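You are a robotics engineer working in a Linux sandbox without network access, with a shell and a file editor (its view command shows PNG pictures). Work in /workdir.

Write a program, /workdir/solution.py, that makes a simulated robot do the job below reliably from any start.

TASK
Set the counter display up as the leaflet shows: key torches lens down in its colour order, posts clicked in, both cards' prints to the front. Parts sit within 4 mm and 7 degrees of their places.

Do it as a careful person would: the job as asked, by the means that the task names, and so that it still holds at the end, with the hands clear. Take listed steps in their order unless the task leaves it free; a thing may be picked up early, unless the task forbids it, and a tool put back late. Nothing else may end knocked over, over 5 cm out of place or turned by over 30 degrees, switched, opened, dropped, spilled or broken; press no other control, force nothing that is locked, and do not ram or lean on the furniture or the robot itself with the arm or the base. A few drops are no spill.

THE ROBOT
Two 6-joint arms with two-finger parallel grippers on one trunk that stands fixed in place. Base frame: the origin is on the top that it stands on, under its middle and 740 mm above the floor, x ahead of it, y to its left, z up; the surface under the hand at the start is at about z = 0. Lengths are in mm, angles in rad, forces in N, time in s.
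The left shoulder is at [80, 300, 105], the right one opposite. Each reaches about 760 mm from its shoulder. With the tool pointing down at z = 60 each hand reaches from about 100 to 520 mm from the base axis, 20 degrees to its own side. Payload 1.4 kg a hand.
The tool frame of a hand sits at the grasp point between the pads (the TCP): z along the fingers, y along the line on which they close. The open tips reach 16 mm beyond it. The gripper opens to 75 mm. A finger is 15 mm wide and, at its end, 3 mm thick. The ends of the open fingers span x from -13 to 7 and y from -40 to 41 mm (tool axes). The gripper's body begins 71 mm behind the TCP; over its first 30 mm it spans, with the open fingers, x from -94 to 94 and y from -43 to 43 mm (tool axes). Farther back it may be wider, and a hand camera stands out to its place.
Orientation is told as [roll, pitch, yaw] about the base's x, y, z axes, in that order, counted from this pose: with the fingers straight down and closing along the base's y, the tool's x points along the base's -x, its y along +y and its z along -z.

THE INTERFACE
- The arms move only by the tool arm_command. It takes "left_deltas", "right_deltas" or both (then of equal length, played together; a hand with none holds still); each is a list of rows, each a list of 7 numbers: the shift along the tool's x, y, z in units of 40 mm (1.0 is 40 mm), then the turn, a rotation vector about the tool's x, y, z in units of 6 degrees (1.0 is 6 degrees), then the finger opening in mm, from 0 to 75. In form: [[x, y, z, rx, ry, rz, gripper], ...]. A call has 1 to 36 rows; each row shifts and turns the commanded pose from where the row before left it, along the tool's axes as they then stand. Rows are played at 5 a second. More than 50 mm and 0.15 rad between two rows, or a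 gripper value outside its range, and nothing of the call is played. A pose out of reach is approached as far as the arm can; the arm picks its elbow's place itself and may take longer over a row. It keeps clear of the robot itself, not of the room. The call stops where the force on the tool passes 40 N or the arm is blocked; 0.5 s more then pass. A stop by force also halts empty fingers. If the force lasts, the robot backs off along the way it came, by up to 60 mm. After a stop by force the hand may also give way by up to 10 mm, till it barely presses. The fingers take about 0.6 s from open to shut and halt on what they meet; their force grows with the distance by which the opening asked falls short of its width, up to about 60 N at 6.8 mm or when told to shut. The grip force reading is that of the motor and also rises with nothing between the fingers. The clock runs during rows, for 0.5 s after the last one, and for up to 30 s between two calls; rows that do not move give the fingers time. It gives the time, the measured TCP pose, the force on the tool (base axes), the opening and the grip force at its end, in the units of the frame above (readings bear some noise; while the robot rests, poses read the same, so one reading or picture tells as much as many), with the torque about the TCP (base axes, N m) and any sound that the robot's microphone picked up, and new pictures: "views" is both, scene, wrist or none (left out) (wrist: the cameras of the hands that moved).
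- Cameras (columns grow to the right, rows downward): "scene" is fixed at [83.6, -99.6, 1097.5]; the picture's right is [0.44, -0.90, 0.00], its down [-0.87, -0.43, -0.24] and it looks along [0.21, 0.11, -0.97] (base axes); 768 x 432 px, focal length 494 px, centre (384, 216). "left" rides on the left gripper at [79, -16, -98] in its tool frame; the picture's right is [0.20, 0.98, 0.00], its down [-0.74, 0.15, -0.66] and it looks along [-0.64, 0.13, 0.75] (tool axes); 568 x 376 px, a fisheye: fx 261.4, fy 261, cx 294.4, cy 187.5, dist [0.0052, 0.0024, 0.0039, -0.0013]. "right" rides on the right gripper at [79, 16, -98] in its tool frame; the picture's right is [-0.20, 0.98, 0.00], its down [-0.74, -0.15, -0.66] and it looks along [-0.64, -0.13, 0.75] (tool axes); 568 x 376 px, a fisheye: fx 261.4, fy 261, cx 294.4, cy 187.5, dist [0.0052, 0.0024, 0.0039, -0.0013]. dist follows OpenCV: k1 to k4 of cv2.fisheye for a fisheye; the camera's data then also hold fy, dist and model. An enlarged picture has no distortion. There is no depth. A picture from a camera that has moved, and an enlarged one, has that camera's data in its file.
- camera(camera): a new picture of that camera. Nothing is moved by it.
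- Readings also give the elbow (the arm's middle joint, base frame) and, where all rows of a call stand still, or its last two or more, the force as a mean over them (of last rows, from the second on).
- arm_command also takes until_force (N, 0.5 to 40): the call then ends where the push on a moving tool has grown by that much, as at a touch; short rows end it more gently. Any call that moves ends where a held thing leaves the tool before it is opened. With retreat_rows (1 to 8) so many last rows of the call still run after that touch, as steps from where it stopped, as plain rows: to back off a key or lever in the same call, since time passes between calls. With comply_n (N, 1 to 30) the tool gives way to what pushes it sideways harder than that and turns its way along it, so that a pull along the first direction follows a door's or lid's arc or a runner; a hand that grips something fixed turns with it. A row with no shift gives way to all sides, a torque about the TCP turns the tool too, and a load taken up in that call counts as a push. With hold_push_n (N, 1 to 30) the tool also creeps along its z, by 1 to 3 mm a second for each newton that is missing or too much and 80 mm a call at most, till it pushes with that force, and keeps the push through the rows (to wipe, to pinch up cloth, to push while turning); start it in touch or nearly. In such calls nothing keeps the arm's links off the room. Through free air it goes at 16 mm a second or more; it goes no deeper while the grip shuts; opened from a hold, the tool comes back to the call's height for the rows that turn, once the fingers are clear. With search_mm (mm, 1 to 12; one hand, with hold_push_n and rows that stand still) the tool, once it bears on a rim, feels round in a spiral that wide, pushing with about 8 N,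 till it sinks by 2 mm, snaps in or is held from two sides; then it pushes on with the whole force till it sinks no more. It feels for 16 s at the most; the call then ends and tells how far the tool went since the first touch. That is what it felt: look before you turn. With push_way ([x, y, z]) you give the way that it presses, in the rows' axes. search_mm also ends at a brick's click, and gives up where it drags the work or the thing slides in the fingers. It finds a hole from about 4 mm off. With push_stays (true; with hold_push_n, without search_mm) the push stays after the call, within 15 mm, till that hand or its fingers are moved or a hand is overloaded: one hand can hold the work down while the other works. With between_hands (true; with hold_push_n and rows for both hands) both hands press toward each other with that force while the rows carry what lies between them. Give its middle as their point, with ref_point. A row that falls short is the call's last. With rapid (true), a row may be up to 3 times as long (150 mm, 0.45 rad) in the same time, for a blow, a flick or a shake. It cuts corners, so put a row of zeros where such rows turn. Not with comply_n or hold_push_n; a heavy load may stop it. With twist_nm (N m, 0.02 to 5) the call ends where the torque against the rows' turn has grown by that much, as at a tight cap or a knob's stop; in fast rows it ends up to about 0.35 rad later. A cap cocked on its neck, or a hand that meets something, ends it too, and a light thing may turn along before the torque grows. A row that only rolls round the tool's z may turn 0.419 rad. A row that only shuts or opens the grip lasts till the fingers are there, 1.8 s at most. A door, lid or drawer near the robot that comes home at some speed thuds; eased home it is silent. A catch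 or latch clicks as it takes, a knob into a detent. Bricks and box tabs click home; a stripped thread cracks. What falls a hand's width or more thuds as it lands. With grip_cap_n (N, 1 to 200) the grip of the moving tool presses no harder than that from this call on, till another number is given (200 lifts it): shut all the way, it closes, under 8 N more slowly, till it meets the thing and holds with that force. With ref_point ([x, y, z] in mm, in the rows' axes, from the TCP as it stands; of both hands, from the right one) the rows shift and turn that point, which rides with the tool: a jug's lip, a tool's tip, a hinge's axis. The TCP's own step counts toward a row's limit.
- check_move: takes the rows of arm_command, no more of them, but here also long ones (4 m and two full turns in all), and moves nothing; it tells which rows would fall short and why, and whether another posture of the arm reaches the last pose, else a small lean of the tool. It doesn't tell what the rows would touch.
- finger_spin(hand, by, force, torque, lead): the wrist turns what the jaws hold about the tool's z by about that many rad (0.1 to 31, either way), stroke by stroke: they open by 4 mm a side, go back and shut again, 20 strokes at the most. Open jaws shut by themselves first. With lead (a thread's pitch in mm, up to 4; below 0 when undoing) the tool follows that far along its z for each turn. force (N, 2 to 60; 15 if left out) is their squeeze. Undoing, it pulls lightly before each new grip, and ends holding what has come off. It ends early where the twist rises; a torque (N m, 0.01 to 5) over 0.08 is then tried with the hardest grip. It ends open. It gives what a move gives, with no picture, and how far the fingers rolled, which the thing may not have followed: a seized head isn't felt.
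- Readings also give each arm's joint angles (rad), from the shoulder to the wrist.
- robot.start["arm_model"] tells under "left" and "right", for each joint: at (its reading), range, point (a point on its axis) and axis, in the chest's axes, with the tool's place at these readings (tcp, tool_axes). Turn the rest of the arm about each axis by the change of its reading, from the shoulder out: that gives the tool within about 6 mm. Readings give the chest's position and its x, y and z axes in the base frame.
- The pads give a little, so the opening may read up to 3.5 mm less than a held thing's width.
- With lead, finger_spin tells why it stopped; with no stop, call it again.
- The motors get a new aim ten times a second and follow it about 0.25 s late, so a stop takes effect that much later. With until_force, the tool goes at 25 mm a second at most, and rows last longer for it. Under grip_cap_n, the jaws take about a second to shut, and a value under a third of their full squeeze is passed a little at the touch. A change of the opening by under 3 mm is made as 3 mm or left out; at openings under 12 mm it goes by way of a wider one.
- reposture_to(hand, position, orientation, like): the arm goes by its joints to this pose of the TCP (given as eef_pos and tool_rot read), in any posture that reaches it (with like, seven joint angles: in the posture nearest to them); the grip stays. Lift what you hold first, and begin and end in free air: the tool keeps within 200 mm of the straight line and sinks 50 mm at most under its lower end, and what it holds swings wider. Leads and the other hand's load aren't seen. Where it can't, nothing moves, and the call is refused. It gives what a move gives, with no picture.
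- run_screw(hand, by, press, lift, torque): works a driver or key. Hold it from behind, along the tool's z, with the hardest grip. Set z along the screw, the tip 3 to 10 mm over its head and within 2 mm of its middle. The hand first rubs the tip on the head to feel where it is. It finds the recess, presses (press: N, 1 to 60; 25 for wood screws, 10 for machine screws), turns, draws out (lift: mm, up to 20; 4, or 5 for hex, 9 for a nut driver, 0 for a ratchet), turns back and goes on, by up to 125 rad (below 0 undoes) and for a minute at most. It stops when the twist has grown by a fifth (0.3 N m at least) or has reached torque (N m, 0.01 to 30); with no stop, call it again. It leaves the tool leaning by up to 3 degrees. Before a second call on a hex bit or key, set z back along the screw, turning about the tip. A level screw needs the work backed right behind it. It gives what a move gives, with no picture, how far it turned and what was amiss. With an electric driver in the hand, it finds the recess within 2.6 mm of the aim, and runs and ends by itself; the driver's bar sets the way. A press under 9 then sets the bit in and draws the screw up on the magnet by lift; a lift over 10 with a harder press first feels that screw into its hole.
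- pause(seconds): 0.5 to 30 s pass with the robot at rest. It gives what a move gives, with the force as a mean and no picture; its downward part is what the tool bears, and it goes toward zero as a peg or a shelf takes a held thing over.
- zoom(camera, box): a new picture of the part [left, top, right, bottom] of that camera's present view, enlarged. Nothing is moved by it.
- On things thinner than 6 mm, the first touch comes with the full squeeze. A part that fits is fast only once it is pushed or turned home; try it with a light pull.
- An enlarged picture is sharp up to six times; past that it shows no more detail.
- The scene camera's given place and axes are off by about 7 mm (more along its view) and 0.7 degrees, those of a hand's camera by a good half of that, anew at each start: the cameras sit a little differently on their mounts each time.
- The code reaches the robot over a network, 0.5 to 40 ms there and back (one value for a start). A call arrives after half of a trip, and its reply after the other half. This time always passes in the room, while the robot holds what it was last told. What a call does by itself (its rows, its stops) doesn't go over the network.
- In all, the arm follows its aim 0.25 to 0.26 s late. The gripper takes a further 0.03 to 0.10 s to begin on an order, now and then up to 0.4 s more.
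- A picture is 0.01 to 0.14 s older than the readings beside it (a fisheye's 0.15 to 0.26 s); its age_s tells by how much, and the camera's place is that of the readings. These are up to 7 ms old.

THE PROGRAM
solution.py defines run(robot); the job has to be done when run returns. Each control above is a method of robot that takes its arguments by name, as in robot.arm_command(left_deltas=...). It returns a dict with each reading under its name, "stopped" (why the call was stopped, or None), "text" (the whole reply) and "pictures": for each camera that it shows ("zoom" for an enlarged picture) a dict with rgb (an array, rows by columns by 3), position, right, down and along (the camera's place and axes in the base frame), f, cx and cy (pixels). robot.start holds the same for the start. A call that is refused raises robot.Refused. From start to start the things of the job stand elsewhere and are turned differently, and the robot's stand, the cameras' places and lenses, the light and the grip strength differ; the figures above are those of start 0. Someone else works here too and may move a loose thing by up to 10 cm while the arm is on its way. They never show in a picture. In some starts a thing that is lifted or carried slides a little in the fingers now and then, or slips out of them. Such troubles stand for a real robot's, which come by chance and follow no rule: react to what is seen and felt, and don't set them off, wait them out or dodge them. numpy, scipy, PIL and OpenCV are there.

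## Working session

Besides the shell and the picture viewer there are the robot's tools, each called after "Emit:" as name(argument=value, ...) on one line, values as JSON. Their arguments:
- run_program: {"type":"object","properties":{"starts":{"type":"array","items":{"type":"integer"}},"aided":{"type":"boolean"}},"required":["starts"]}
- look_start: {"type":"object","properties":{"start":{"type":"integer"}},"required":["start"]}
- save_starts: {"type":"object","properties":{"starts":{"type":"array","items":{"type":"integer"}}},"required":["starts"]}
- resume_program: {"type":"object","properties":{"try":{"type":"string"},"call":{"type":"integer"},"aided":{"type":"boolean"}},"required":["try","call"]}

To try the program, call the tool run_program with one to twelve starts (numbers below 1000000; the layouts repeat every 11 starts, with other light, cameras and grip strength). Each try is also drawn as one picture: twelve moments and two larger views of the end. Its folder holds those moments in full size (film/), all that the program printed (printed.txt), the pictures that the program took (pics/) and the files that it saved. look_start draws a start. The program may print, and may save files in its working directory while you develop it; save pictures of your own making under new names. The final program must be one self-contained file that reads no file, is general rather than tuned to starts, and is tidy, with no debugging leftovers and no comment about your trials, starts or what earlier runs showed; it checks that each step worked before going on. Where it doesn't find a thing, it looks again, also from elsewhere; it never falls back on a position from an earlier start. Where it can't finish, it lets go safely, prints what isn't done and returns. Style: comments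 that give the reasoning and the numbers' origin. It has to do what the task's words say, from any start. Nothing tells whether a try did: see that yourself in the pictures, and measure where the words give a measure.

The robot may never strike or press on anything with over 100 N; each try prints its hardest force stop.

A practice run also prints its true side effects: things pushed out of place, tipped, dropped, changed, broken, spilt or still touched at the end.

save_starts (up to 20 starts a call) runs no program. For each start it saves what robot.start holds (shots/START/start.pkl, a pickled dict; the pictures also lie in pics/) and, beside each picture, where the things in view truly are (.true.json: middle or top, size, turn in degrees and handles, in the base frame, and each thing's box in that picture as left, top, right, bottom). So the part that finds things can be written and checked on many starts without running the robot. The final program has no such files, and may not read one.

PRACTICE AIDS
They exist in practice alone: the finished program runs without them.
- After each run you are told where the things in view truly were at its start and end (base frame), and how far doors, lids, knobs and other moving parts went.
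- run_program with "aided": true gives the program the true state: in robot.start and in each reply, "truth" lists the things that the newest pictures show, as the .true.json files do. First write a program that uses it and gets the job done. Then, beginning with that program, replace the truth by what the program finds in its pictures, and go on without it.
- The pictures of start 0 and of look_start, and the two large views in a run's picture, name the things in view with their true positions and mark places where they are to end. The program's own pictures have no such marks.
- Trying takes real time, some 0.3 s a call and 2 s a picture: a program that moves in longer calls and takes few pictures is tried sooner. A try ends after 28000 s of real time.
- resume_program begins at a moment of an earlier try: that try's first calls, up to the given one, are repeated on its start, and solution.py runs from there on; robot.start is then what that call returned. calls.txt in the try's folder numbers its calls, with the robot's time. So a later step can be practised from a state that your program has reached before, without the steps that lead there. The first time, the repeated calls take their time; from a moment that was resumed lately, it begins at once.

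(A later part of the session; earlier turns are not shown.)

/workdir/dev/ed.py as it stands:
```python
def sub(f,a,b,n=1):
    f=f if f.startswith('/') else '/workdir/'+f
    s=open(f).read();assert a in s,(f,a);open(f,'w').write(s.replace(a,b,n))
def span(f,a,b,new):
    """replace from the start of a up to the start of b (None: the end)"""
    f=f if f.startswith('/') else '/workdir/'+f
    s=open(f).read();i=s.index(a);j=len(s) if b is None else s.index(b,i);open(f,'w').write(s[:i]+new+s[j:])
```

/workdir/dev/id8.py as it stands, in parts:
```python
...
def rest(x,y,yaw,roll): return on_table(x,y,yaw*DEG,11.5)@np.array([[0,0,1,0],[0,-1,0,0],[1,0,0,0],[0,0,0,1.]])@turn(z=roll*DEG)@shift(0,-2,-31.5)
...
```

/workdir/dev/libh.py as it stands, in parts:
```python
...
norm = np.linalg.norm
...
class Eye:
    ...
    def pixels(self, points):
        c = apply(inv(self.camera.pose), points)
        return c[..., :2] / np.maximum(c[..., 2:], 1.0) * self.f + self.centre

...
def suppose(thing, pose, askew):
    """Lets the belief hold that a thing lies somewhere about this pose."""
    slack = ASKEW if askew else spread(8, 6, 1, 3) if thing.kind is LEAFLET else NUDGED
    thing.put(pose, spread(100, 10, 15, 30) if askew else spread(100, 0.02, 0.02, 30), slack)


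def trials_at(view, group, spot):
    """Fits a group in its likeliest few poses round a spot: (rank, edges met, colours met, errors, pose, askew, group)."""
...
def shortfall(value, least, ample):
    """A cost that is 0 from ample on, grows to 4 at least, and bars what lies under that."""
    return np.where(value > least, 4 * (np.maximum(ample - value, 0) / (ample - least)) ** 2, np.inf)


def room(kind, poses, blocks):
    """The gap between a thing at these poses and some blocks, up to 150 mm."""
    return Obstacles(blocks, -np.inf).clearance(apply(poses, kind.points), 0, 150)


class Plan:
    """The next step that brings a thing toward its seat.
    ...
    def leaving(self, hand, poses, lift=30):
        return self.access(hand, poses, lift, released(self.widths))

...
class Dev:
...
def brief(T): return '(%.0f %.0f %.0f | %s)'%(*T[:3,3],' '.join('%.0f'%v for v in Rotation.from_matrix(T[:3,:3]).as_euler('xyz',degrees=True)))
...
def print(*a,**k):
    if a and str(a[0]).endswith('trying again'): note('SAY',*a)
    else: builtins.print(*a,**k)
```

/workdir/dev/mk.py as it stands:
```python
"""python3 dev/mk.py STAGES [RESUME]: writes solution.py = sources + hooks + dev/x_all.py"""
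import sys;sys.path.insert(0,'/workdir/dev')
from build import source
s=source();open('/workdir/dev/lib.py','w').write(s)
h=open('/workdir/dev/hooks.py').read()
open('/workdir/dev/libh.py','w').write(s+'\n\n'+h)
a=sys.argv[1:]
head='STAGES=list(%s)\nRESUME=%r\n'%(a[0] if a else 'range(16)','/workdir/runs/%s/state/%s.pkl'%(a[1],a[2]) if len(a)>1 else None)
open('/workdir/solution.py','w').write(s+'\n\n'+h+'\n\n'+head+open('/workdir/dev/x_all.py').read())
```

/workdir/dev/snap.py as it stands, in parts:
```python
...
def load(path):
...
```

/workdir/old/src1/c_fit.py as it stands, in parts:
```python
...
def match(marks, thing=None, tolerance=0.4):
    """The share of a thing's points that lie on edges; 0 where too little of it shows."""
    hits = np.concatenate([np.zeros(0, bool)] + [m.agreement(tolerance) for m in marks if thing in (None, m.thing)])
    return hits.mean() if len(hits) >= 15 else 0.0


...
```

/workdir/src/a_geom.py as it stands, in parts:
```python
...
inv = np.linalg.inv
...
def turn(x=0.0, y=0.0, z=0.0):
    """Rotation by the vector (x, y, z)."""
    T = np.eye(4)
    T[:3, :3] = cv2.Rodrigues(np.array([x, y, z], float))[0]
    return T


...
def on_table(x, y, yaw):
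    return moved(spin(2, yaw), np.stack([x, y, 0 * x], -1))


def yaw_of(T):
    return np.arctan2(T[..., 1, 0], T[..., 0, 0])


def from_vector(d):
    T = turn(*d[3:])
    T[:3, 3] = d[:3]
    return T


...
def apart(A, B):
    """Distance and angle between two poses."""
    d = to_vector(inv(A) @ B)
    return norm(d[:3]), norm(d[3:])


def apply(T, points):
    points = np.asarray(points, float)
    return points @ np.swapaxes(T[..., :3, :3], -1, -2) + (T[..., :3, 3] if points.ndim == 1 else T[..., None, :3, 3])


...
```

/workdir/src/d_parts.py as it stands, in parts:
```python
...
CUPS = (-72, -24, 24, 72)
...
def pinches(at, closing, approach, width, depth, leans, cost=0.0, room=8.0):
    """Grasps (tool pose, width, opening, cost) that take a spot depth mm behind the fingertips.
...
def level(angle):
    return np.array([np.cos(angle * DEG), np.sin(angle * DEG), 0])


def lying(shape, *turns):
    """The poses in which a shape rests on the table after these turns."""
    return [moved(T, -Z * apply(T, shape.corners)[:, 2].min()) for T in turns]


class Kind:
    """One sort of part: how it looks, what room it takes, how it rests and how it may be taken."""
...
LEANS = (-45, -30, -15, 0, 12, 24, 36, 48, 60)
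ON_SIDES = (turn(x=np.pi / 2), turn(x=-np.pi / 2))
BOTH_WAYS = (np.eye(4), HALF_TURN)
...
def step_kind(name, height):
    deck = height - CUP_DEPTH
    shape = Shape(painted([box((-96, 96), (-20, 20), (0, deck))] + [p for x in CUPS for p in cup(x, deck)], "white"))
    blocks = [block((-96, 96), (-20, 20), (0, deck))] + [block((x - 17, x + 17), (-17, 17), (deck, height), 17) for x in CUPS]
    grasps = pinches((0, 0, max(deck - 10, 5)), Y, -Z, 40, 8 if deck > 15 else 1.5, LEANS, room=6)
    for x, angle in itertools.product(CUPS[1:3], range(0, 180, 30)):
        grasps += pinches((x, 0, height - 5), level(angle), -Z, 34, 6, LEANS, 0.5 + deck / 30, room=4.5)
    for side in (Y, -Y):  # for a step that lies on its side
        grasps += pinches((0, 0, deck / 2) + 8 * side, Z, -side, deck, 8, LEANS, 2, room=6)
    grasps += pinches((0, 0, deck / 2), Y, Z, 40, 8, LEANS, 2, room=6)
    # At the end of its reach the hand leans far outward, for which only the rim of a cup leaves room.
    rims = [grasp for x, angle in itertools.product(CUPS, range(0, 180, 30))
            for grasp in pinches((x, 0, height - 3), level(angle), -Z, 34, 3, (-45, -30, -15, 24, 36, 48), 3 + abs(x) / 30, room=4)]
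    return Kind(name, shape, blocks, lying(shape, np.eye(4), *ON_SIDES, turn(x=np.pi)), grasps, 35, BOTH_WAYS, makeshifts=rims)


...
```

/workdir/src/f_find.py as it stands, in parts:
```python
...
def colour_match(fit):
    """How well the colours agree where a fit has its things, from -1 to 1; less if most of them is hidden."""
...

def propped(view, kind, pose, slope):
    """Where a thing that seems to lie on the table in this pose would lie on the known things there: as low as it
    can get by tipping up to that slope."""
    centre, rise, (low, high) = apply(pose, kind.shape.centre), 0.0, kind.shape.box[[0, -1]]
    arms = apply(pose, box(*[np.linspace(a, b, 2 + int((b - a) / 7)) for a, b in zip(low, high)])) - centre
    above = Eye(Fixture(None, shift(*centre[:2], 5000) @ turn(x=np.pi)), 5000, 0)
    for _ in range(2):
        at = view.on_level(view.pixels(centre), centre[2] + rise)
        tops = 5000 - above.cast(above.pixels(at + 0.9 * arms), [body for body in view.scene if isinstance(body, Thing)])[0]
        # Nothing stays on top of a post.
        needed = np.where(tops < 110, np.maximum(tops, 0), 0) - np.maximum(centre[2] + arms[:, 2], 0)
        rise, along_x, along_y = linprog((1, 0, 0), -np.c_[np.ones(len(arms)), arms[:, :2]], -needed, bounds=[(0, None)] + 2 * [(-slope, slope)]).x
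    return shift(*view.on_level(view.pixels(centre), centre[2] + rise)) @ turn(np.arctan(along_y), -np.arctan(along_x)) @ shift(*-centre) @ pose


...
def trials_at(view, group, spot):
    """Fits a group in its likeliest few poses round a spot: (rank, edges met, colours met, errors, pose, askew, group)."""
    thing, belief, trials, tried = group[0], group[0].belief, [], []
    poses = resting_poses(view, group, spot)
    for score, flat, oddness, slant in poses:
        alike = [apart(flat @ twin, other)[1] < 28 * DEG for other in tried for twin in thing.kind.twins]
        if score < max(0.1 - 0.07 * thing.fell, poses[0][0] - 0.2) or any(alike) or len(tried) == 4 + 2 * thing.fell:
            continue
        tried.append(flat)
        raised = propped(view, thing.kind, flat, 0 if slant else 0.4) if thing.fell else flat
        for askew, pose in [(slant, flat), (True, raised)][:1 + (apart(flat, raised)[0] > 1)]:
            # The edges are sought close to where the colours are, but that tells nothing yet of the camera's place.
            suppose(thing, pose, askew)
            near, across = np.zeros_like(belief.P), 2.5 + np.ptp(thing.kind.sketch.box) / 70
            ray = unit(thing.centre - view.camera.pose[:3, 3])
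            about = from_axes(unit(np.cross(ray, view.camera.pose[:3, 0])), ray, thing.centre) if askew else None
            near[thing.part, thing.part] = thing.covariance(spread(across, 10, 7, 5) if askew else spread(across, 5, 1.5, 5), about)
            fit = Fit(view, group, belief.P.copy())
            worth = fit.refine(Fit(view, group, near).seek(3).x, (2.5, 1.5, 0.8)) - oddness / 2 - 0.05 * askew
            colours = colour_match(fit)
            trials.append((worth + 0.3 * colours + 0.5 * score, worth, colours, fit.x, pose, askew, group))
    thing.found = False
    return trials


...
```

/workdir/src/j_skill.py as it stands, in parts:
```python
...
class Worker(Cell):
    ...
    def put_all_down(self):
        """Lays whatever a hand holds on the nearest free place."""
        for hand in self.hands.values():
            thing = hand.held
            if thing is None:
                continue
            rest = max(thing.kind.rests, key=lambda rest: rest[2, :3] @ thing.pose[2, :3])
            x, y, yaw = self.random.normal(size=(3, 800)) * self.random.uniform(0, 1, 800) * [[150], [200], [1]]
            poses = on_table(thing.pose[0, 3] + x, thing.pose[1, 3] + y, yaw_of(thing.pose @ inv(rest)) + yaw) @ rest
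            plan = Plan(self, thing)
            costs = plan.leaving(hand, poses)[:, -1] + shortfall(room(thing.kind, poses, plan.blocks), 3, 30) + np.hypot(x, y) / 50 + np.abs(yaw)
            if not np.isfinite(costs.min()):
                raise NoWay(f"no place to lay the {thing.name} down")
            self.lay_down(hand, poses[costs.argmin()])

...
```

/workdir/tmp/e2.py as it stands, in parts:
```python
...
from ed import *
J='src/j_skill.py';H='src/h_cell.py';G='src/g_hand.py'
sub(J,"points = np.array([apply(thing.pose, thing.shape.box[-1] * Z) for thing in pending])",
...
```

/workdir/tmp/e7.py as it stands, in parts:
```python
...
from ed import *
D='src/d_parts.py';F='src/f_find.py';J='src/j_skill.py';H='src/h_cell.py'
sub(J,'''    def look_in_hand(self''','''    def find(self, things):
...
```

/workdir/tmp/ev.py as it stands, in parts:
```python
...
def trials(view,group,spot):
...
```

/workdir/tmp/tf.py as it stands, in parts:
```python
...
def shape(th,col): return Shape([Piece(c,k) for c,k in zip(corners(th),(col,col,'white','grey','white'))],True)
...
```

```bash
cd /workdir; sed -n '/^class View/,$p' src/e_fit.py
```

```text
class View(Eye):
    """An enlarged picture, which has no distortion, and all that may show in it."""

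    def __init__(self, picture, camera, scene, tint=0.0):
        # The centre is told from the picture's corner, pixels are counted from their middle.
        super().__init__(camera, picture["f"], np.array([picture["cx"], picture["cy"]]) - 0.5)
        self.rgb, self.scene, self.tint, self.anchored = picture["rgb"], scene, tint, False
        self.size = np.array(self.rgb.shape[1::-1])
        # In logarithms an edge on the dark base counts as much as one on a white step.
        self.log = np.log(cv2.GaussianBlur(self.rgb.astype(np.float32), (0, 0), 0.7) + 12)

    def holds(self, pixels, margin=0):
        return ((pixels >= margin) & (pixels <= self.size - 1 - margin)).all(-1)

    def sample(self, pixels):
        p = pixels.astype(np.float32)
        return cv2.remap(self.log, p[..., 0], p[..., 1], cv2.INTER_LINEAR, borderMode=cv2.BORDER_REPLICATE)


class Marks:
    """Points on the edges of a thing that a view should show, with the contrast expected across each."""

    def __init__(self, view, thing, outline=False, count=300):
        self.view, self.thing = view, thing
        shape, T = thing.shape, thing.pose
        facing = shape.faces[..., :3] @ apply(inv(T), view.camera.pose[:3, 3]) + shape.faces[..., 3] > 0
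        sharp = (shape.faces[:, 0, :3] * shape.faces[:, 1, :3]).sum(1) < np.cos(24 * DEG)
        edges = shape.edges[(facing[:, 0] != facing[:, 1]) | (facing[:, 0] & sharp)]
        ends = view.pixels(apply(T, shape.corners))[edges]
        length = np.minimum(norm(ends[:, 1] - ends[:, 0], axis=1), 2000)
        along = np.cumsum(length)
        at = np.arange(1.0, length.sum(), max(2.0, length.sum() / (20 * count)))
        k = np.searchsorted(along, at)
        edges, t = edges[k], ((along[k] - at) / length[k])[:, None]
        across = unit(ends[k, 1] - ends[k, 0])[:, ::-1] * [1, -1]
        points = shape.corners[edges[:, 0]] * t + shape.corners[edges[:, 1]] * (1 - t)
        depth = apply(inv(view.camera.pose) @ T, points)[:, 2]
        uv = view.pixels(apply(T, points))
        k = np.flatnonzero(view.holds(uv, 4) & (depth > 20))
        k = k[::max(1, len(k) // (3 * count))]
        # An edge shows where the two rays beside it meet different surfaces and nothing lies before it.
        scene = [thing] + [other for other in view.scene if other is not thing]
        beside = np.vstack([uv[k] - 0.4 * across[k], uv[k] + 0.4 * across[k]])
        (d0, d1), (o0, o1), (n0, n1), (c0, c1) = (np.split(a, 2) for a in view.cast(beside, scene))
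        limit = depth[k] * (1 - 3 / view.f) - 0.4
        shows = ((d0 > limit) & ((d1 > limit) & (o0 == 0) | (o1 == 0))) | ((d1 > limit) & (o0 == 0))
        crease = ((n0 * n1).sum(1) < np.cos(24 * DEG)) & (not (outline or shape.smooth))
        # A face that is seen at under 7 degrees shows a gloss, not its colours.
        rays = unit(view.rays(uv[k]))
        g0, g1 = (np.abs((n * rays).sum(1)) < 0.12 for n in (n0, n1))
        keep = np.flatnonzero(shows & ((c0 != c1) | crease) & ~(g0 & g1))
        keep = keep[::max(1, round(len(keep) / count))]
        # Light comes from above: an upright face is about two thirds as bright as a level one.
        contrast, k = (LOG_COLOURS[c1] - LOG_COLOURS[c0] + 0.4 * (n1[:, 2:] - n0[:, 2:]))[keep], k[keep]
        # Shadows upset the brightness, so it is left aside where the hue changes enough.
        brightness = contrast.mean(1, keepdims=True)
        hue = contrast - brightness
        self.contrast = hue + brightness / (1 + (norm(hue, axis=1, keepdims=True) / 0.35) ** 4)
        # A weak contrast, like that of white and the table, may turn round in the hand's shadow.
        self.signed = (norm(hue, axis=1) > 0.3) | (norm(self.contrast, axis=1) > 0.6)
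        # So may any edge of a crease or a gloss, and the outline of a smooth thing, which mirrors what lies behind it.
        self.faint = ((c0 == c1) | g0 | g1)[keep, None] | (shape.smooth and not outline)
        self.points, self.across, self.scale = points[k], across[k], depth[k] / view.f
        self.target, self.weight = uv[k], np.zeros(len(k))
        # Points that alone fix some motion, like the few on a post's end, have more say than those on a long edge.
        size = norm(np.ptp(shape.box, axis=0)) / 2
        J = self.misses()[1] * self.scale[:, None] @ twist_map(T @ shift(*shape.centre)) / np.repeat([1, size], 3)
        leverage = (J @ inv(J.T @ J + np.eye(6)) * J).sum(1)
        self.say = 0.4 + 0.6 * len(k) * leverage / (leverage.sum() + 1e-9)

    def __len__(self):
        return len(self.points)

    def search(self, reach):
        """Finds the picture's edge for each point, within reach (mm) across the model's edge."""
        view = self.view
        uv = view.pixels(apply(self.thing.pose, self.points))
        reach = np.clip(reach / self.scale, 2.0, 90)[:, None]
        steps = np.arange(-np.ceil(reach.max()) - 2, np.ceil(reach.max()) + 2.1, 0.5)
        line = uv[:, None] + steps[:, None] * self.across[:, None]
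        side = self.across[:, None, ::-1] * [1, -1]
        profile = sum(view.sample(line + s * side) for s in (-1.5, 0, 1.5)) / 3
        rise, steps = profile[:, 4:] - profile[:, :-4], steps[2:-2]
        expected = norm(self.contrast, axis=1, keepdims=True)
        strength = np.where(self.signed[:, None], (rise * unit(self.contrast)[:, None]).sum(2), norm(rise, axis=2))
        strength = np.maximum(strength, 0.5 * self.faint * norm(rise, axis=2))
        # Contrast beyond what is expected earns nothing, so a foreign edge nearby does not win by it.
        score = np.minimum(strength, 0.5 * np.maximum(expected, 0.4)) * np.exp(-(steps / reach) ** 2)
        peak = (strength >= np.roll(strength, 1, 1)) & (strength > np.roll(strength, -1, 1))
        score *= peak & (np.abs(steps) <= reach) & view.holds(line[:, 2:-2], 1)
        best, i = np.clip(score.argmax(1), 1, len(steps) - 2), np.arange(len(uv))
        a, b, c = strength[i, best - 1], strength[i, best], strength[i, best + 1]
        offset = steps[best] + np.clip(0.25 * (c - a) / np.maximum(2 * b - a - c, 1e-6), -0.3, 0.3)
        self.target = uv + offset[:, None] * self.across
        grain = np.minimum(3 / np.exp(profile[i, best + 2].mean(1)), 0.04)
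        self.weight = (score[i, best] > 0) * np.clip((b - grain - 0.08 * (expected * ~self.faint)[:, 0]) / (2 * grain), 0, 1)

    def projection(self):
        """The points' pixels, and how those move with a twist of the thing (points x 2 x 6)."""
        C, points = self.view.camera.pose, apply(self.thing.pose, self.points)
        c = apply(inv(C), points)
        xy = c[:, :2] / c[:, 2:]
        g = (C[:3, :2].T - xy[:, :, None] * C[:3, 2]) * self.view.f / c[:, 2:, None]
        return xy * self.view.f + self.view.centre, np.concatenate([g, np.cross(points[:, None], g)], 2)

    def misses(self):
        uv, J = self.projection()
        return ((uv - self.target) * self.across).sum(1), (J * self.across[:, :, None]).sum(1)

    def equations(self, width):
        """The normal equations for the twist; points more than width (mm) off their edge count little."""
        miss, J = self.misses()
        w = self.weight / (1 + (miss / (0.4 + width / self.scale)) ** 2) ** 2
        # A point is good to half a pixel and 0.25 mm, but neighbours err alike: all count as 25 at the most.
        w *= np.minimum(1, 25 * self.say / len(self)) / (0.25 + (0.25 / self.scale) ** 2)
        return J.T @ (J * w[:, None]), J.T @ (w * miss)

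    def agreement(self):
        """For each point: does it lie on an edge of the picture?"""
        return (self.weight > 0.3) & (np.abs(self.misses()[0]) < 0.8 + (0.7 if self.thing.shape.smooth else 0.4) / self.scale)


class Fit:
    """The belief's errors that bring some things onto a view's edges. The belief takes them only on accept."""

    def __init__(self, view, things, covariance):
        self.view, self.things, self.P = view, things, covariance
        self.belief = view.camera.belief
        self.start = self.x = self.belief.x.copy()
        self.marks, self.match, self.surprise = [], 0.0, 0.0

    def mark(self, outline, count):
        self.marks = [m for m in (Marks(self.view, thing, outline, count) for thing in self.things) if len(m) > 5]
        # A part in its seat, beside others of its colour, may show little but its creases.
        if outline and sum(map(len, self.marks)) < 30:
            return self.mark(False, count)
        if self.marks:
            self.A = np.vstack([m.thing.twists() - self.view.camera.twists() for m in self.marks])
        return bool(self.marks)

    def gathered(self, name):
        return np.concatenate([getattr(m, name) for m in self.marks])

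    def update(self, P):
        """The Kalman step from the start, under the covariance P: new errors, new covariance's loss, gain."""
        PA = P @ self.A.T
        S = self.A @ PA
        K = inv(np.eye(len(S)) + self.H @ S)
        return self.start + PA @ (K @ self.pull), (PA, K), self.pull @ S @ K @ self.pull

    def refine(self, x, reaches, count=300):
        """Wide searches use only edges between colours, which cannot be mistaken for a rib beside them."""
        self.belief.x, self.match = x.copy(), 0.0
        for reach in reaches:
            if not self.mark(reach > 1.6, count):
                break
            for widths in ((0.6, 0.3), (0.3, 0.2)):
                for m in self.marks:
                    m.search(reach)
                for width in widths:
                    H, g = zip(*[m.equations(width * reach) for m in self.marks])
                    self.H = block_diag(*H)
                    self.pull = self.H @ self.A @ (self.belief.x - self.start) - np.concatenate(g)
                    self.belief.x, (_, K), _ = self.update(self.P)
        else:
            hits = np.concatenate([m.agreement() for m in self.marks])
            across, say = self.gathered("across"), self.gathered("say")
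            # A long part that has slid along itself still meets its long edges, so the worst direction counts.
            missed = np.linalg.eigvals(inv(across.T @ across + 5 * np.eye(2)) @ across[~hits].T @ across[~hits]).real.max()
            self.match = min(say @ hits / (len(hits) + 6), 1.1 - missed)
            self.surprise = (K @ self.pull) @ self.A @ (self.belief.x - self.start)
        self.x, self.belief.x = self.belief.x, self.start.copy()
        return self.worth

    @property
    def worth(self):
        return self.match - 0.004 * self.surprise

    def seek(self, tries=4):
        """Tries a grid over what the covariance allows, and refines the best few of its points."""
        if not self.mark(True, 120):
            return self
        uv, J = zip(*[m.projection() for m in self.marks])
        uv, scale = np.vstack(uv), self.gathered("scale")
        root = np.linalg.cholesky(self.P + np.diag(1e-6 * np.diag(self.P) + 1e-14))
        J = np.concatenate([j @ a for j, a in zip(J, np.split(self.A @ root, len(J)))])
        # Only a few mixtures of the errors move the picture much; the grid runs along those.
        _, size, modes = np.linalg.svd((J * scale[:, None, None]).reshape(-1, len(root)), full_matrices=False)
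        size, modes = np.maximum(size[:6] / np.sqrt(len(uv)), 1e-6), modes[:6]
        pitch = max(1.5, 1.5 * np.median(scale))
        while np.prod(2 * np.floor(2.6 * size / pitch) + 1) > 20000:
            pitch *= 1.1
        grid = np.array(list(itertools.product(*[np.arange(-(2.6 * s // pitch), 2.6 * s // pitch + 1) * pitch / s for s in size])))
        grid, J = grid[norm(grid, axis=1) < 3], J @ modes.T
        less = max(1.0, 0.4 * pitch / np.median(scale))
        small = cv2.resize(self.view.log, None, fx=1 / less, fy=1 / less, interpolation=cv2.INTER_AREA)
        slope = np.concatenate(np.gradient(cv2.GaussianBlur(small, (0, 0), 1.5), axis=(1, 0)), 2) * 1.5 * np.sqrt(2 * np.pi)
        slope = np.pad(slope, ((1, 1), (1, 1), (0, 0)))
        contrast, across, say, signed = map(self.gathered, ("contrast", "across", "say", "signed"))
        want = contrast / np.maximum(0.6 * (contrast ** 2).sum(1, keepdims=True), 0.05)
        want = (across[:, :, None] * want[:, None]).reshape(-1, 6).astype(np.float32)
        score = -0.004 * (grid ** 2).sum(1)
        for part in np.array_split(np.arange(len(grid)), 1 + len(grid) // 1000):
            at = ((uv + np.tensordot(grid[part], J, (1, 2)) + 0.5) / less + 1).astype(int)
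            seen = slope[at[..., 1].clip(0, len(slope) - 1), at[..., 0].clip(0, slope.shape[1] - 1)]
            met = np.einsum("gpc,pc->gp", seen, want)
            score[part] += np.where(signed, met, np.abs(met)).clip(-0.3, 1) @ say / len(say)
        reaches = [r for r in (2 * pitch, pitch) if r > 2.5] + [2.5, 1.5, 0.8]
        best = (self.refine(self.start, reaches, 150), self.x)
        for _ in range(tries):
            if best[0] > 0.88 or not np.isfinite(score.max()):
                break
            step = grid[score.argmax()]
            score[norm((grid - step) * size, axis=1) < 2.1 * pitch] = -np.inf
            worth = self.refine(self.start + root @ (step @ modes), reaches, 150)
            if worth > best[0]:
                best = (worth, self.x)
        self.refine(best[1], (1.2, 0.7))
        return self

    def accept(self, trust=1.0):
        """Keeps the result. Things are taken to have stayed put unless the picture speaks against it."""
        belief, self.H, self.pull = self.belief, trust * self.H, trust * self.pull
        stayed = self.update(self.P)[2] - self.update(belief.P)[2] < 16
        P = belief.P if stayed else self.P
        belief.x, (PA, K), _ = self.update(P)
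        P = P - PA @ K @ self.H @ PA.T
        belief.P = (P + P.T) / 2
        return stayed
```

```bash
cd /workdir; ls -t dev tmp | head -70 | tr '\n' ' '; echo; grep -l "snap/" dev/*.py tmp/*.py | tr '\n' ' '; cat dev/snap.py 2>/dev/null | head -50
```

```text
tmp: t1.py desc.py pb2.py e3.py pb.py rk.py e2.py oa.py lg.sh e1.py lowstat.py sw.py t3b.txt t3a.txt t3.py sv.py near_79_2.png near_79_1.png near_79_0.png near_84_2.png near_84_1.png near_84_0.png e7.py e6.py e5.py t2.py e4.py k6.py e22.py h.png k4.py k5.py k3.py log.txt k2.py k1.py e21.py e20.py g3.py stress2.py e11.py e10.py s_b.txt s_a.txt stress.py c1.py g2.py g1.py look snap d1.py d2.py cf.py b.txt st.py a.txt pf.py sf.py crop.py show.py fe.py tf.py p5.py p4.py p3.py p2.py p1.py lf.py rect.py 
dev/hooks.py dev/libh.py dev/near.py tmp/c1.py tmp/crop.py tmp/d1.py tmp/d2.py tmp/ev.py tmp/fe.py tmp/k1.py tmp/k2.py tmp/k3.py tmp/k4.py tmp/k5.py tmp/k6.py tmp/leaf.py tmp/leaf2.py tmp/sf.py tmp/show.py tmp/st.py tmp/sv.py tmp/sw.py tmp/t2.py tmp/t3.py tmp/tf.py """load a snapshot of the belief with its picture"""
import sys,os,re,pickle;sys.path.insert(0,'/workdir/dev')
import libh as L
from libh import *
from fake import Fake
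def kinds(): 
    K={}
    for v in list(vars(L).values())+list(L.TORCHES.values()):
        if isinstance(v,L.Kind): K[v.name]=v
    return K
def load(path):
    d=pickle.load(open(path,'rb'));run=os.path.dirname(os.path.dirname(os.path.abspath(path)))
    f=run+'/start.pkl'
    if not os.path.exists(f): f='/workdir/shots/%s/start.pkl'%run.split('start')[-1]
    r=Fake(f,L);c=Cell(r);K=kinds();Dev.cell=c;Dev.truth=d['truth']
    for name,found,home,slack,parent in d['things']:
        t=c.add(K[name]);t.found,t.home,t.slack=found,home,slack
    for t,(*_,parent) in zip(c.things,d['things']): t.parent=c.hands[parent] if isinstance(parent,str) else None if parent is None else c.things[parent]
    if len(d['x'])<len(c.belief.x):
        keep=np.r_[0:c.left.lens.part.start,c.right.lens.part.stop:len(c.belief.x)];x=c.belief.x.copy();P=c.belief.P.copy();x[keep]=d['x'];P[np.ix_(keep,keep)]=d['P'];d['x'],d['P']=x,P
    c.belief.x,c.belief.P=d['x'],d['P'];c.scene_camera.home=d['scene'];c.side_wall=d['wall'];c.far_left=d.get('far_left');c.tints=d.get('tints',{})
    for k,(q,lev,op,cam,aim,held) in d['hands'].items():
        h=c.hands[k];h.q,h.levers,h.opening,h.camera.home,h.aim=q,lev,op,cam,aim;h.held=None if held is None else c.things[held]
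        r.T[k]=h.reading(q);r.g[k]=op
    pic=dict(d['picture'],rgb=cv2.imdecode(d['png'],1));Dev.picture=pic;Dev.cam=d['cam']
    return c,View(pic,c.scene_camera if d['cam']=='scene' else c.hands[d['cam']].lens,c.bodies(),c.tints.get(d['cam'],0.))
def true_pose(name,k=0):
    t=[t for t in Dev.truth if t['name']==name][k];return shift(*t['centre'][:2],t['foot_top_z'][0])@turn(z=t['yaw']*DEG)
```

```bash
cd /workdir; cat > tmp/t4.py <<'E'
import sys;sys.path.insert(0,'dev')
from snap import *
Dev.quiet=True
import glob
ims=[]
for run in ('039_start3','039_start6','039_start9'):
  for l in open('runs/%s/log.txt'%run):
    m=re.match(r'\[(\d+) .*rec (\w+) low step \[(.*?)\] (\w+)',l)
    if not m or int(m[1])<63: continue
    c,v=load('runs/%s/snap/%03d.pkl'%(run,int(m[1])));t=[t for t in c.things if t.name=='low step'][0];t.fell=True
    spot=np.array(m[3].split(),float);tr=[x for x in Dev.truth if x['name']=='low step']
    if not tr or norm(spot[:2]-tr[0]['centre'][:2])>70: continue
    print(run,m[1],m[2],m[4],'truth',tr[0]['centre'],tr[0]['tilt'])
    for rank,edges,col,x,pose,askew,g in sorted(trials_at(v,[t],spot),key=lambda r:-r[0])[:5]:
        suppose(t,pose,askew);x0=c.belief.x;c.belief.x=x;print('    %.2f e %.2f c %.2f'%(rank,edges,col),askew,brief(pose),'->',brief(t.pose));c.belief.x=x0
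E
python3 tmp/t4.py 2>&1 | head -90
```

```text
039_start3 73 right False truth [489.0, -421.0, 17.0] 6
    1.51 e 0.86 c 0.95 True (482 -426 5 | 7 -1 115) -> (488 -429 5 | 5 -2 118)
    1.30 e 0.65 c 0.92 False (491 -428 0 | 0 0 115) -> (497 -431 -0 | 0 -0 116)
    1.01 e 0.43 c 0.77 False (476 -417 23 | -180 0 120) -> (483 -426 23 | -180 -0 122)
    1.00 e 0.43 c 0.76 True (466 -413 31 | -173 -3 120) -> (478 -427 29 | -174 -3 119)
    0.96 e 0.40 c 0.77 False (471 -425 20 | 90 0 120) -> (467 -433 20 | 90 0 117)
039_start3 80 right True truth [489.0, -421.0, 17.0] 6
    1.30 e 0.65 c 0.92 False (494 -424 0 | 0 0 115) -> (498 -432 -0 | 0 -0 116)
    0.99 e 0.42 c 0.80 False (476 -416 23 | -180 0 120) -> (482 -427 23 | 180 0 119)
    0.95 e 0.41 c 0.73 False (470 -425 20 | 90 0 120) -> (467 -433 20 | 90 -0 119)
    0.89 e 0.40 c 0.55 True (464 -411 32 | -173 -4 120) -> (464 -408 29 | 169 -11 128)
    0.85 e 0.34 c 0.64 True (458 -420 29 | 97 -4 120) -> (467 -433 26 | 108 -4 121)
039_start3 86 right True truth [489.0, -421.0, 17.0] 6
    1.50 e 0.86 c 0.91 True (478 -425 30 | -175 -3 120) -> (487 -428 14 | -176 -2 118)
    1.35 e 0.70 c 0.92 True (482 -426 6 | 7 -2 115) -> (487 -427 2 | 4 -5 119)
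    1.33 e 0.68 c 0.93 False (486 -426 0 | 0 0 115) -> (489 -427 0 | 0 0 118)
    1.20 e 0.58 c 0.85 False (480 -425 23 | -180 0 120) -> (482 -425 23 | -180 0 118)
    1.09 e 0.55 c 0.78 False (472 -431 20 | 90 0 120) -> (474 -436 20 | 90 -0 118)
039_start6 76 right False truth [249.0, -474.0, 28.0] 10
    1.27 e 0.62 c 0.90 False (243 -478 23 | 180 0 140) -> (247 -485 23 | 180 0 138)
    1.19 e 0.54 c 0.96 False (238 -476 0 | 0 0 140) -> (238 -479 -0 | -0 0 138)
039_start6 83 right False truth [249.0, -474.0, 28.0] 10
    1.19 e 0.52 c 0.94 False (229 -477 -0 | 0 0 135) -> (237 -482 0 | -0 -0 136)
    1.16 e 0.52 c 0.87 False (227 -470 23 | 180 0 135) -> (236 -474 23 | 180 0 135)
    0.95 e 0.42 c 0.79 False (222 -475 20 | 90 0 130) -> (223 -477 20 | 90 0 135)
039_start6 94 left False truth [249.0, -474.0, 28.0] 10
    1.05 e 0.43 c 0.81 False (222 -496 0 | 0 0 125) -> (224 -495 0 | 0 0 124)
    0.66 e 0.30 c 0.18 False (227 -483 23 | 180 0 125) -> (230 -454 23 | -180 0 127)
039_start6 113 right False truth [249.0, -474.0, 28.0] 10
    1.18 e 0.54 c 0.87 False (234 -472 23 | 180 0 140) -> (237 -475 23 | 180 -0 141)
    1.15 e 0.50 c 0.85 False (246 -480 0 | 0 0 140) -> (253 -485 0 | -0 -0 141)
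039_start6 118 right False truth [249.0, -474.0, 28.0] 10
    1.16 e 0.54 c 0.92 False (252 -481 0 | 0 0 140) -> (243 -476 -0 | -0 -0 141)
    1.05 e 0.55 c 0.74 False (259 -511 20 | 90 0 140) -> (258 -514 20 | 90 0 141)
    1.01 e 0.41 c 0.87 False (236 -477 23 | 180 0 140) -> (238 -475 23 | -180 -0 141)
    0.94 e 0.45 c 0.71 False (257 -482 20 | 90 0 -40) -> (262 -476 20 | 90 -0 -38)
039_start6 119 right False truth [249.0, -474.0, 28.0] 10
    1.16 e 0.52 c 0.92 False (230 -465 0 | 0 0 140) -> (242 -475 0 | -0 0 141)
    1.05 e 0.46 c 0.79 False (218 -457 23 | 180 0 145) -> (230 -469 23 | 180 0 141)
    0.87 e 0.39 c 0.71 False (228 -462 20 | 90 0 -40) -> (235 -467 20 | 90 0 -39)
039_start6 134 left False truth [249.0, -474.0, 28.0] 10
    0.92 e 0.38 c 0.68 False (221 -521 0 | 0 0 120) -> (215 -516 0 | 0 0 122)
    0.91 e 0.42 c 0.67 False (250 -561 23 | -180 0 120) -> (249 -565 23 | -180 -0 122)
    0.85 e 0.47 c 0.45 False (263 -550 20 | 90 0 -60) -> (263 -512 20 | 90 0 -64)
    0.77 e 0.39 c 0.43 False (250 -546 20 | 90 0 120) -> (261 -531 20 | 90 -0 115)
039_start6 143 right True truth [249.0, -474.0, 28.0] 10
    1.25 e 0.66 c 0.84 False (235 -478 23 | 180 0 140) -> (238 -476 23 | 180 0 142)
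    1.22 e 0.58 c 0.87 False (239 -474 0 | 0 0 140) -> (241 -475 0 | 0 0 141)
039_start9 96 scene True truth [225.0, 121.0, 12.0] 0
    1.61 e 0.91 c 0.97 False (214 122 0 | 0 0 30) -> (214 119 0 | 0 -0 28)
    1.40 e 0.70 c 0.94 False (204 113 23 | 180 0 30) -> (206 113 23 | 180 0 28)
039_start9 105 right False truth [236.0, 87.0, 18.0] 21
    0.91 e 0.50 c 0.54 False (225 95 0 | 0 0 10) -> (222 89 -0 | -0 0 9)
    0.79 e 0.47 c 0.35 False (230 76 20 | 90 0 -170) -> (230 63 20 | 90 0 -171)
    0.75 e 0.38 c 0.52 False (228 88 23 | 180 0 5) -> (227 83 23 | 180 -0 9)
039_start9 113 right False truth [236.0, 87.0, 18.0] 21
    1.06 e 0.64 c 0.55 False (231 88 23 | 180 0 10) -> (223 84 23 | -180 0 9)
    0.90 e 0.50 c 0.50 False (228 95 0 | 0 0 5) -> (224 82 -0 | -0 0 9)
    0.82 e 0.45 c 0.38 True (227 82 29 | 163 -0 10) -> (227 68 30 | 168 -2 5)
039_start9 117 right False truth [236.0, 87.0, 18.0] 21
    1.06 e 0.57 c 0.61 True (221 83 29 | 163 -0 10) -> (224 77 29 | 172 6 13)
    1.01 e 0.48 c 0.66 False (228 94 0 | 0 0 10) -> (225 88 -0 | -0 0 11)
    1.00 e 0.50 c 0.63 False (223 85 23 | 180 0 10) -> (224 84 23 | -180 -0 8)
    0.89 e 0.37 c 0.64 False (222 73 20 | 90 0 -170) -> (226 68 20 | 90 0 -169)
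039_start9 167 left True truth [236.0, 87.0, 18.0] 21
    1.09 e 0.88 c 0.33 True (216 87 29 | 163 -0 10) -> (224 84 17 | 164 1 8)
    0.95 e 0.73 c 0.32 True (219 69 6 | -17 0 0) -> (224 81 9 | -16 1 9)
    0.85 e 0.65 c 0.31 False (217 83 23 | 180 0 10) -> (224 84 23 | 180 0 9)
    0.82 e 0.61 c 0.30 False (219 71 0 | 0 0 0) -> (223 78 0 | 0 0 7)
    0.76 e 0.59 c 0.27 True (218 85 21 | 68 0 -0) -> (221 90 32 | 75 4 7)
```

```bash
cd /workdir; python3 - <<'E'
import sys;sys.path.insert(0,'dev')
from ed import sub
f='src/f_find.py'
sub(f,'''def propped(view, kind, pose, slope):
    """Where a thing that seems to lie on the table in this pose would lie on the known things there: as low as it
    can get by tipping up to that slope."""''','''def propped(view, kind, pose, slope, reach):
    """Where a thing that seems to lie on the table in this pose would lie on the known things within some share
    of its reach: as low as it can get by tipping up to that slope."""''')
sub(f,"above.pixels(at + 0.9 * arms)","above.pixels(at + reach * arms)")
sub(f,'''        raised = propped(view, thing.kind, flat, 0 if slant else 0.4) if thing.fell else flat
        for askew, pose in [(slant, flat), (True, raised)][:1 + (apart(flat, raised)[0] > 1)]:
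''','''        starts = [(slant, flat)]
        # What a fallen thing seems to lie beside, it may as well lie on with its very end.
        for reach in (0.9, 1.25) * thing.fell:
            raised = propped(view, thing.kind, flat, 0 if slant else 0.4, reach)
            if all(apart(pose, raised)[0] > 2 for _, pose in starts):
                starts.append((True, raised))
        for askew, pose in starts:
''')
sub(f,'''            colours = colour_match(fit)
            trials.append(''','''            # Nothing reaches into the table, as an upturned step has to if it is to pass for an upright one.
            worth -= 0.04 * max(0, -apply(thing.home @ from_vector(fit.x[thing.part]), thing.shape.corners)[:, 2].min() - 4)
            colours = colour_match(fit)
            trials.append(''')
f='src/d_parts.py'
sub(f,'''    for side in (Y, -Y):  # for a step that lies on its side
        grasps += pinches((0, 0, deck / 2) + 8 * side, Z, -side, deck, 8, LEANS, 2, room=6)
    grasps += pinches((0, 0, deck / 2), Y, Z, 40, 8, LEANS, 2, room=6)
''','''    grasps += pinches((0, 0, deck / 2), Y, Z, 40, 8, LEANS, 2, room=6)  # for a step that lies upside down
''')
sub(f,'''    rims = [grasp for x, angle in itertools.product(CUPS, range(0, 180, 30))
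            for grasp in pinches((x, 0, height - 3), level(angle), -Z, 34, 3, (-45, -30, -15, 24, 36, 48), 3 + abs(x) / 30, room=4)]
    return Kind(name, shape, blocks, lying(shape, np.eye(4), *ON_SIDES, turn(x=np.pi)), grasps, 35, BOTH_WAYS, makeshifts=rims)
''','''    makeshifts = [grasp for x, angle in itertools.product(CUPS, range(0, 180, 30))
                  for grasp in pinches((x, 0, height - 3), level(angle), -Z, 34, 3, (-45, -30, -15, 24, 36, 48), 3 + abs(x) / 30, room=4)]
    # On its side it is taken across a cup, or from a cup's rim to the underside.
    for x, side in itertools.product(CUPS, (Y, -Y)):
        makeshifts += pinches((x, 0, height - 5), X, -side, 34, 4, LEANS, 2 + abs(x) / 15, room=4)
        makeshifts += pinches((x, 0, height / 2) + 14 * side, Z, -side, height, 8, LEANS, 2 + abs(x) / 15, room=6)
    return Kind(name, shape, blocks, lying(shape, np.eye(4), *ON_SIDES, turn(x=np.pi)), grasps, 35, BOTH_WAYS, makeshifts=makeshifts)
''')
f='src/j_skill.py'
sub(f,'''            rest = max(thing.kind.rests, key=lambda rest: rest[2, :3] @ thing.pose[2, :3])
            x, y, yaw = self.random.normal(size=(3, 800)) * self.random.uniform(0, 1, 800) * [[150], [200], [1]]
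            poses = on_table(thing.pose[0, 3] + x, thing.pose[1, 3] + y, yaw_of(thing.pose @ inv(rest)) + yaw) @ rest
            plan = Plan(self, thing)
            costs = plan.leaving(hand, poses)[:, -1] + shortfall(room(thing.kind, poses, plan.blocks), 3, 30) + np.hypot(x, y) / 50 + np.abs(yaw)
''','''            rests = self.random.choice(thing.kind.rests, 1200)
            x, y, yaw = self.random.normal(size=(3, 1200)) * self.random.uniform(0, 1, 1200) * [[150], [200], [1.5]]
            poses = on_table(thing.pose[0, 3] + x, thing.pose[1, 3] + y, yaw_of(thing.pose @ inv(rests)) + yaw) @ rests
            plan = Plan(self, thing)
            costs = plan.leaving(hand, poses)[:, -1] + shortfall(room(thing.kind, poses, plan.blocks), 3, 30)
            costs += np.hypot(x, y) / 50 + np.abs(yaw) - 5 * rests[:, 2, :3] @ thing.pose[2, :3]
''')
E
grep -n "^def inv\|^def yaw_of\|import" src/a_geom.py | head -20; python3 dev/mk.py; python3 tmp/t4.py 2>&1 | grep -A2 "^039" | grep -v "^--" | cut -c1-120
```

```text
1:import contextlib
2:import itertools
3:import time
5:import cv2
6:import numpy as np
7:from scipy import ndimage
8:from scipy.linalg import block_diag
9:from scipy.optimize import linprog
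10:from scipy.sparse.csgraph import dijkstra
11:from scipy.spatial import ConvexHull
12:from scipy.spatial.transform import Rotation
66:def yaw_of(T):
039_start3 73 right False truth [489.0, -421.0, 17.0] 6
    1.51 e 0.86 c 0.95 True (482 -426 5 | 7 -1 115) -> (488 -429 5 | 5 -2 118)
    1.50 e 0.84 c 0.94 True (478 -424 8 | 3 -4 115) -> (488 -429 4 | 5 -2 118)
039_start3 80 right True truth [489.0, -421.0, 17.0] 6
    1.30 e 0.65 c 0.92 False (494 -424 0 | 0 0 115) -> (498 -432 -0 | 0 -0 116)
    1.29 e 0.63 c 0.94 True (480 -419 8 | 3 -4 115) -> (488 -429 4 | 6 -3 118)
039_start3 86 right True truth [489.0, -421.0, 17.0] 6
    1.48 e 0.83 c 0.92 True (481 -425 8 | 4 -4 115) -> (486 -428 6 | 4 -2 118)
    1.33 e 0.68 c 0.93 False (486 -426 0 | 0 0 115) -> (489 -427 0 | 0 0 118)
039_start6 76 right False truth [249.0, -474.0, 28.0] 10
    1.46 e 0.81 c 0.96 True (226 -464 24 | 0 14 140) -> (239 -477 17 | -3 10 139)
    1.27 e 0.62 c 0.90 False (243 -478 23 | 180 0 140) -> (247 -485 23 | 180 0 138)
039_start6 83 right False truth [249.0, -474.0, 28.0] 10
    1.56 e 0.88 c 0.95 True (224 -463 16 | 0 10 135) -> (239 -477 16 | -3 10 139)
    1.19 e 0.52 c 0.94 False (229 -477 -0 | 0 0 135) -> (237 -482 0 | -0 -0 136)
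039_start6 94 left False truth [249.0, -474.0, 28.0] 10
    1.05 e 0.43 c 0.81 False (222 -496 0 | 0 0 125) -> (224 -495 0 | 0 0 124)
    0.66 e 0.30 c 0.18 False (227 -483 23 | 180 0 125) -> (230 -454 23 | -180 0 127)
039_start6 113 right False truth [249.0, -474.0, 28.0] 10
    1.18 e 0.54 c 0.87 False (234 -472 23 | 180 0 140) -> (237 -475 23 | 180 -0 141)
    1.15 e 0.50 c 0.85 False (246 -480 0 | 0 0 140) -> (253 -485 0 | -0 -0 141)
039_start6 118 right False truth [249.0, -474.0, 28.0] 10
    1.16 e 0.54 c 0.92 False (252 -481 0 | 0 0 140) -> (243 -476 -0 | -0 -0 141)
    1.05 e 0.55 c 0.74 False (259 -511 20 | 90 0 140) -> (258 -514 20 | 90 0 141)
039_start6 119 right False truth [249.0, -474.0, 28.0] 10
    1.16 e 0.52 c 0.92 False (230 -465 0 | 0 0 140) -> (242 -475 0 | -0 0 141)
    1.05 e 0.46 c 0.79 False (218 -457 23 | 180 0 145) -> (230 -469 23 | 180 0 141)
039_start6 134 left False truth [249.0, -474.0, 28.0] 10
    0.92 e 0.38 c 0.68 False (221 -521 0 | 0 0 120) -> (215 -516 0 | 0 0 122)
    0.91 e 0.42 c 0.67 False (250 -561 23 | -180 0 120) -> (249 -565 23 | -180 -0 122)
039_start6 143 right True truth [249.0, -474.0, 28.0] 10
    1.25 e 0.66 c 0.84 False (235 -478 23 | 180 0 140) -> (238 -476 23 | 180 0 142)
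    1.22 e 0.58 c 0.87 False (239 -474 0 | 0 0 140) -> (241 -475 0 | 0 0 141)
039_start9 96 scene True truth [225.0, 121.0, 12.0] 0
    1.61 e 0.91 c 0.97 False (214 122 0 | 0 0 30) -> (214 119 0 | 0 -0 28)
    1.40 e 0.70 c 0.94 False (204 113 23 | 180 0 30) -> (206 113 23 | 180 0 28)
039_start9 105 right False truth [236.0, 87.0, 18.0] 21
    1.37 e 0.88 c 0.80 True (227 88 5 | -14 -0 10) -> (225 82 7 | -21 0 9)
    0.91 e 0.50 c 0.54 False (225 95 0 | 0 0 10) -> (222 89 -0 | -0 0 9)
039_start9 113 right False truth [236.0, 87.0, 18.0] 21
    1.06 e 0.64 c 0.55 False (231 88 23 | 180 0 10) -> (223 84 23 | -180 0 9)
    1.01 e 0.61 c 0.49 True (228 79 30 | 171 2 10) -> (223 75 27 | 175 3 12)
039_start9 117 right False truth [236.0, 87.0, 18.0] 21
    1.49 e 0.89 c 0.90 True (227 85 6 | -17 -0 10) -> (226 83 6 | -21 -0 8)
    1.05 e 0.56 c 0.61 True (221 83 29 | 163 -0 10) -> (224 77 29 | 172 6 13)
039_start9 167 left True truth [236.0, 87.0, 18.0] 21
    0.95 e 0.73 c 0.32 True (219 69 6 | -17 0 0) -> (224 81 9 | -16 1 9)
    0.85 e 0.65 c 0.31 False (217 83 23 | 180 0 10) -> (224 84 23 | 180 0 9)
```

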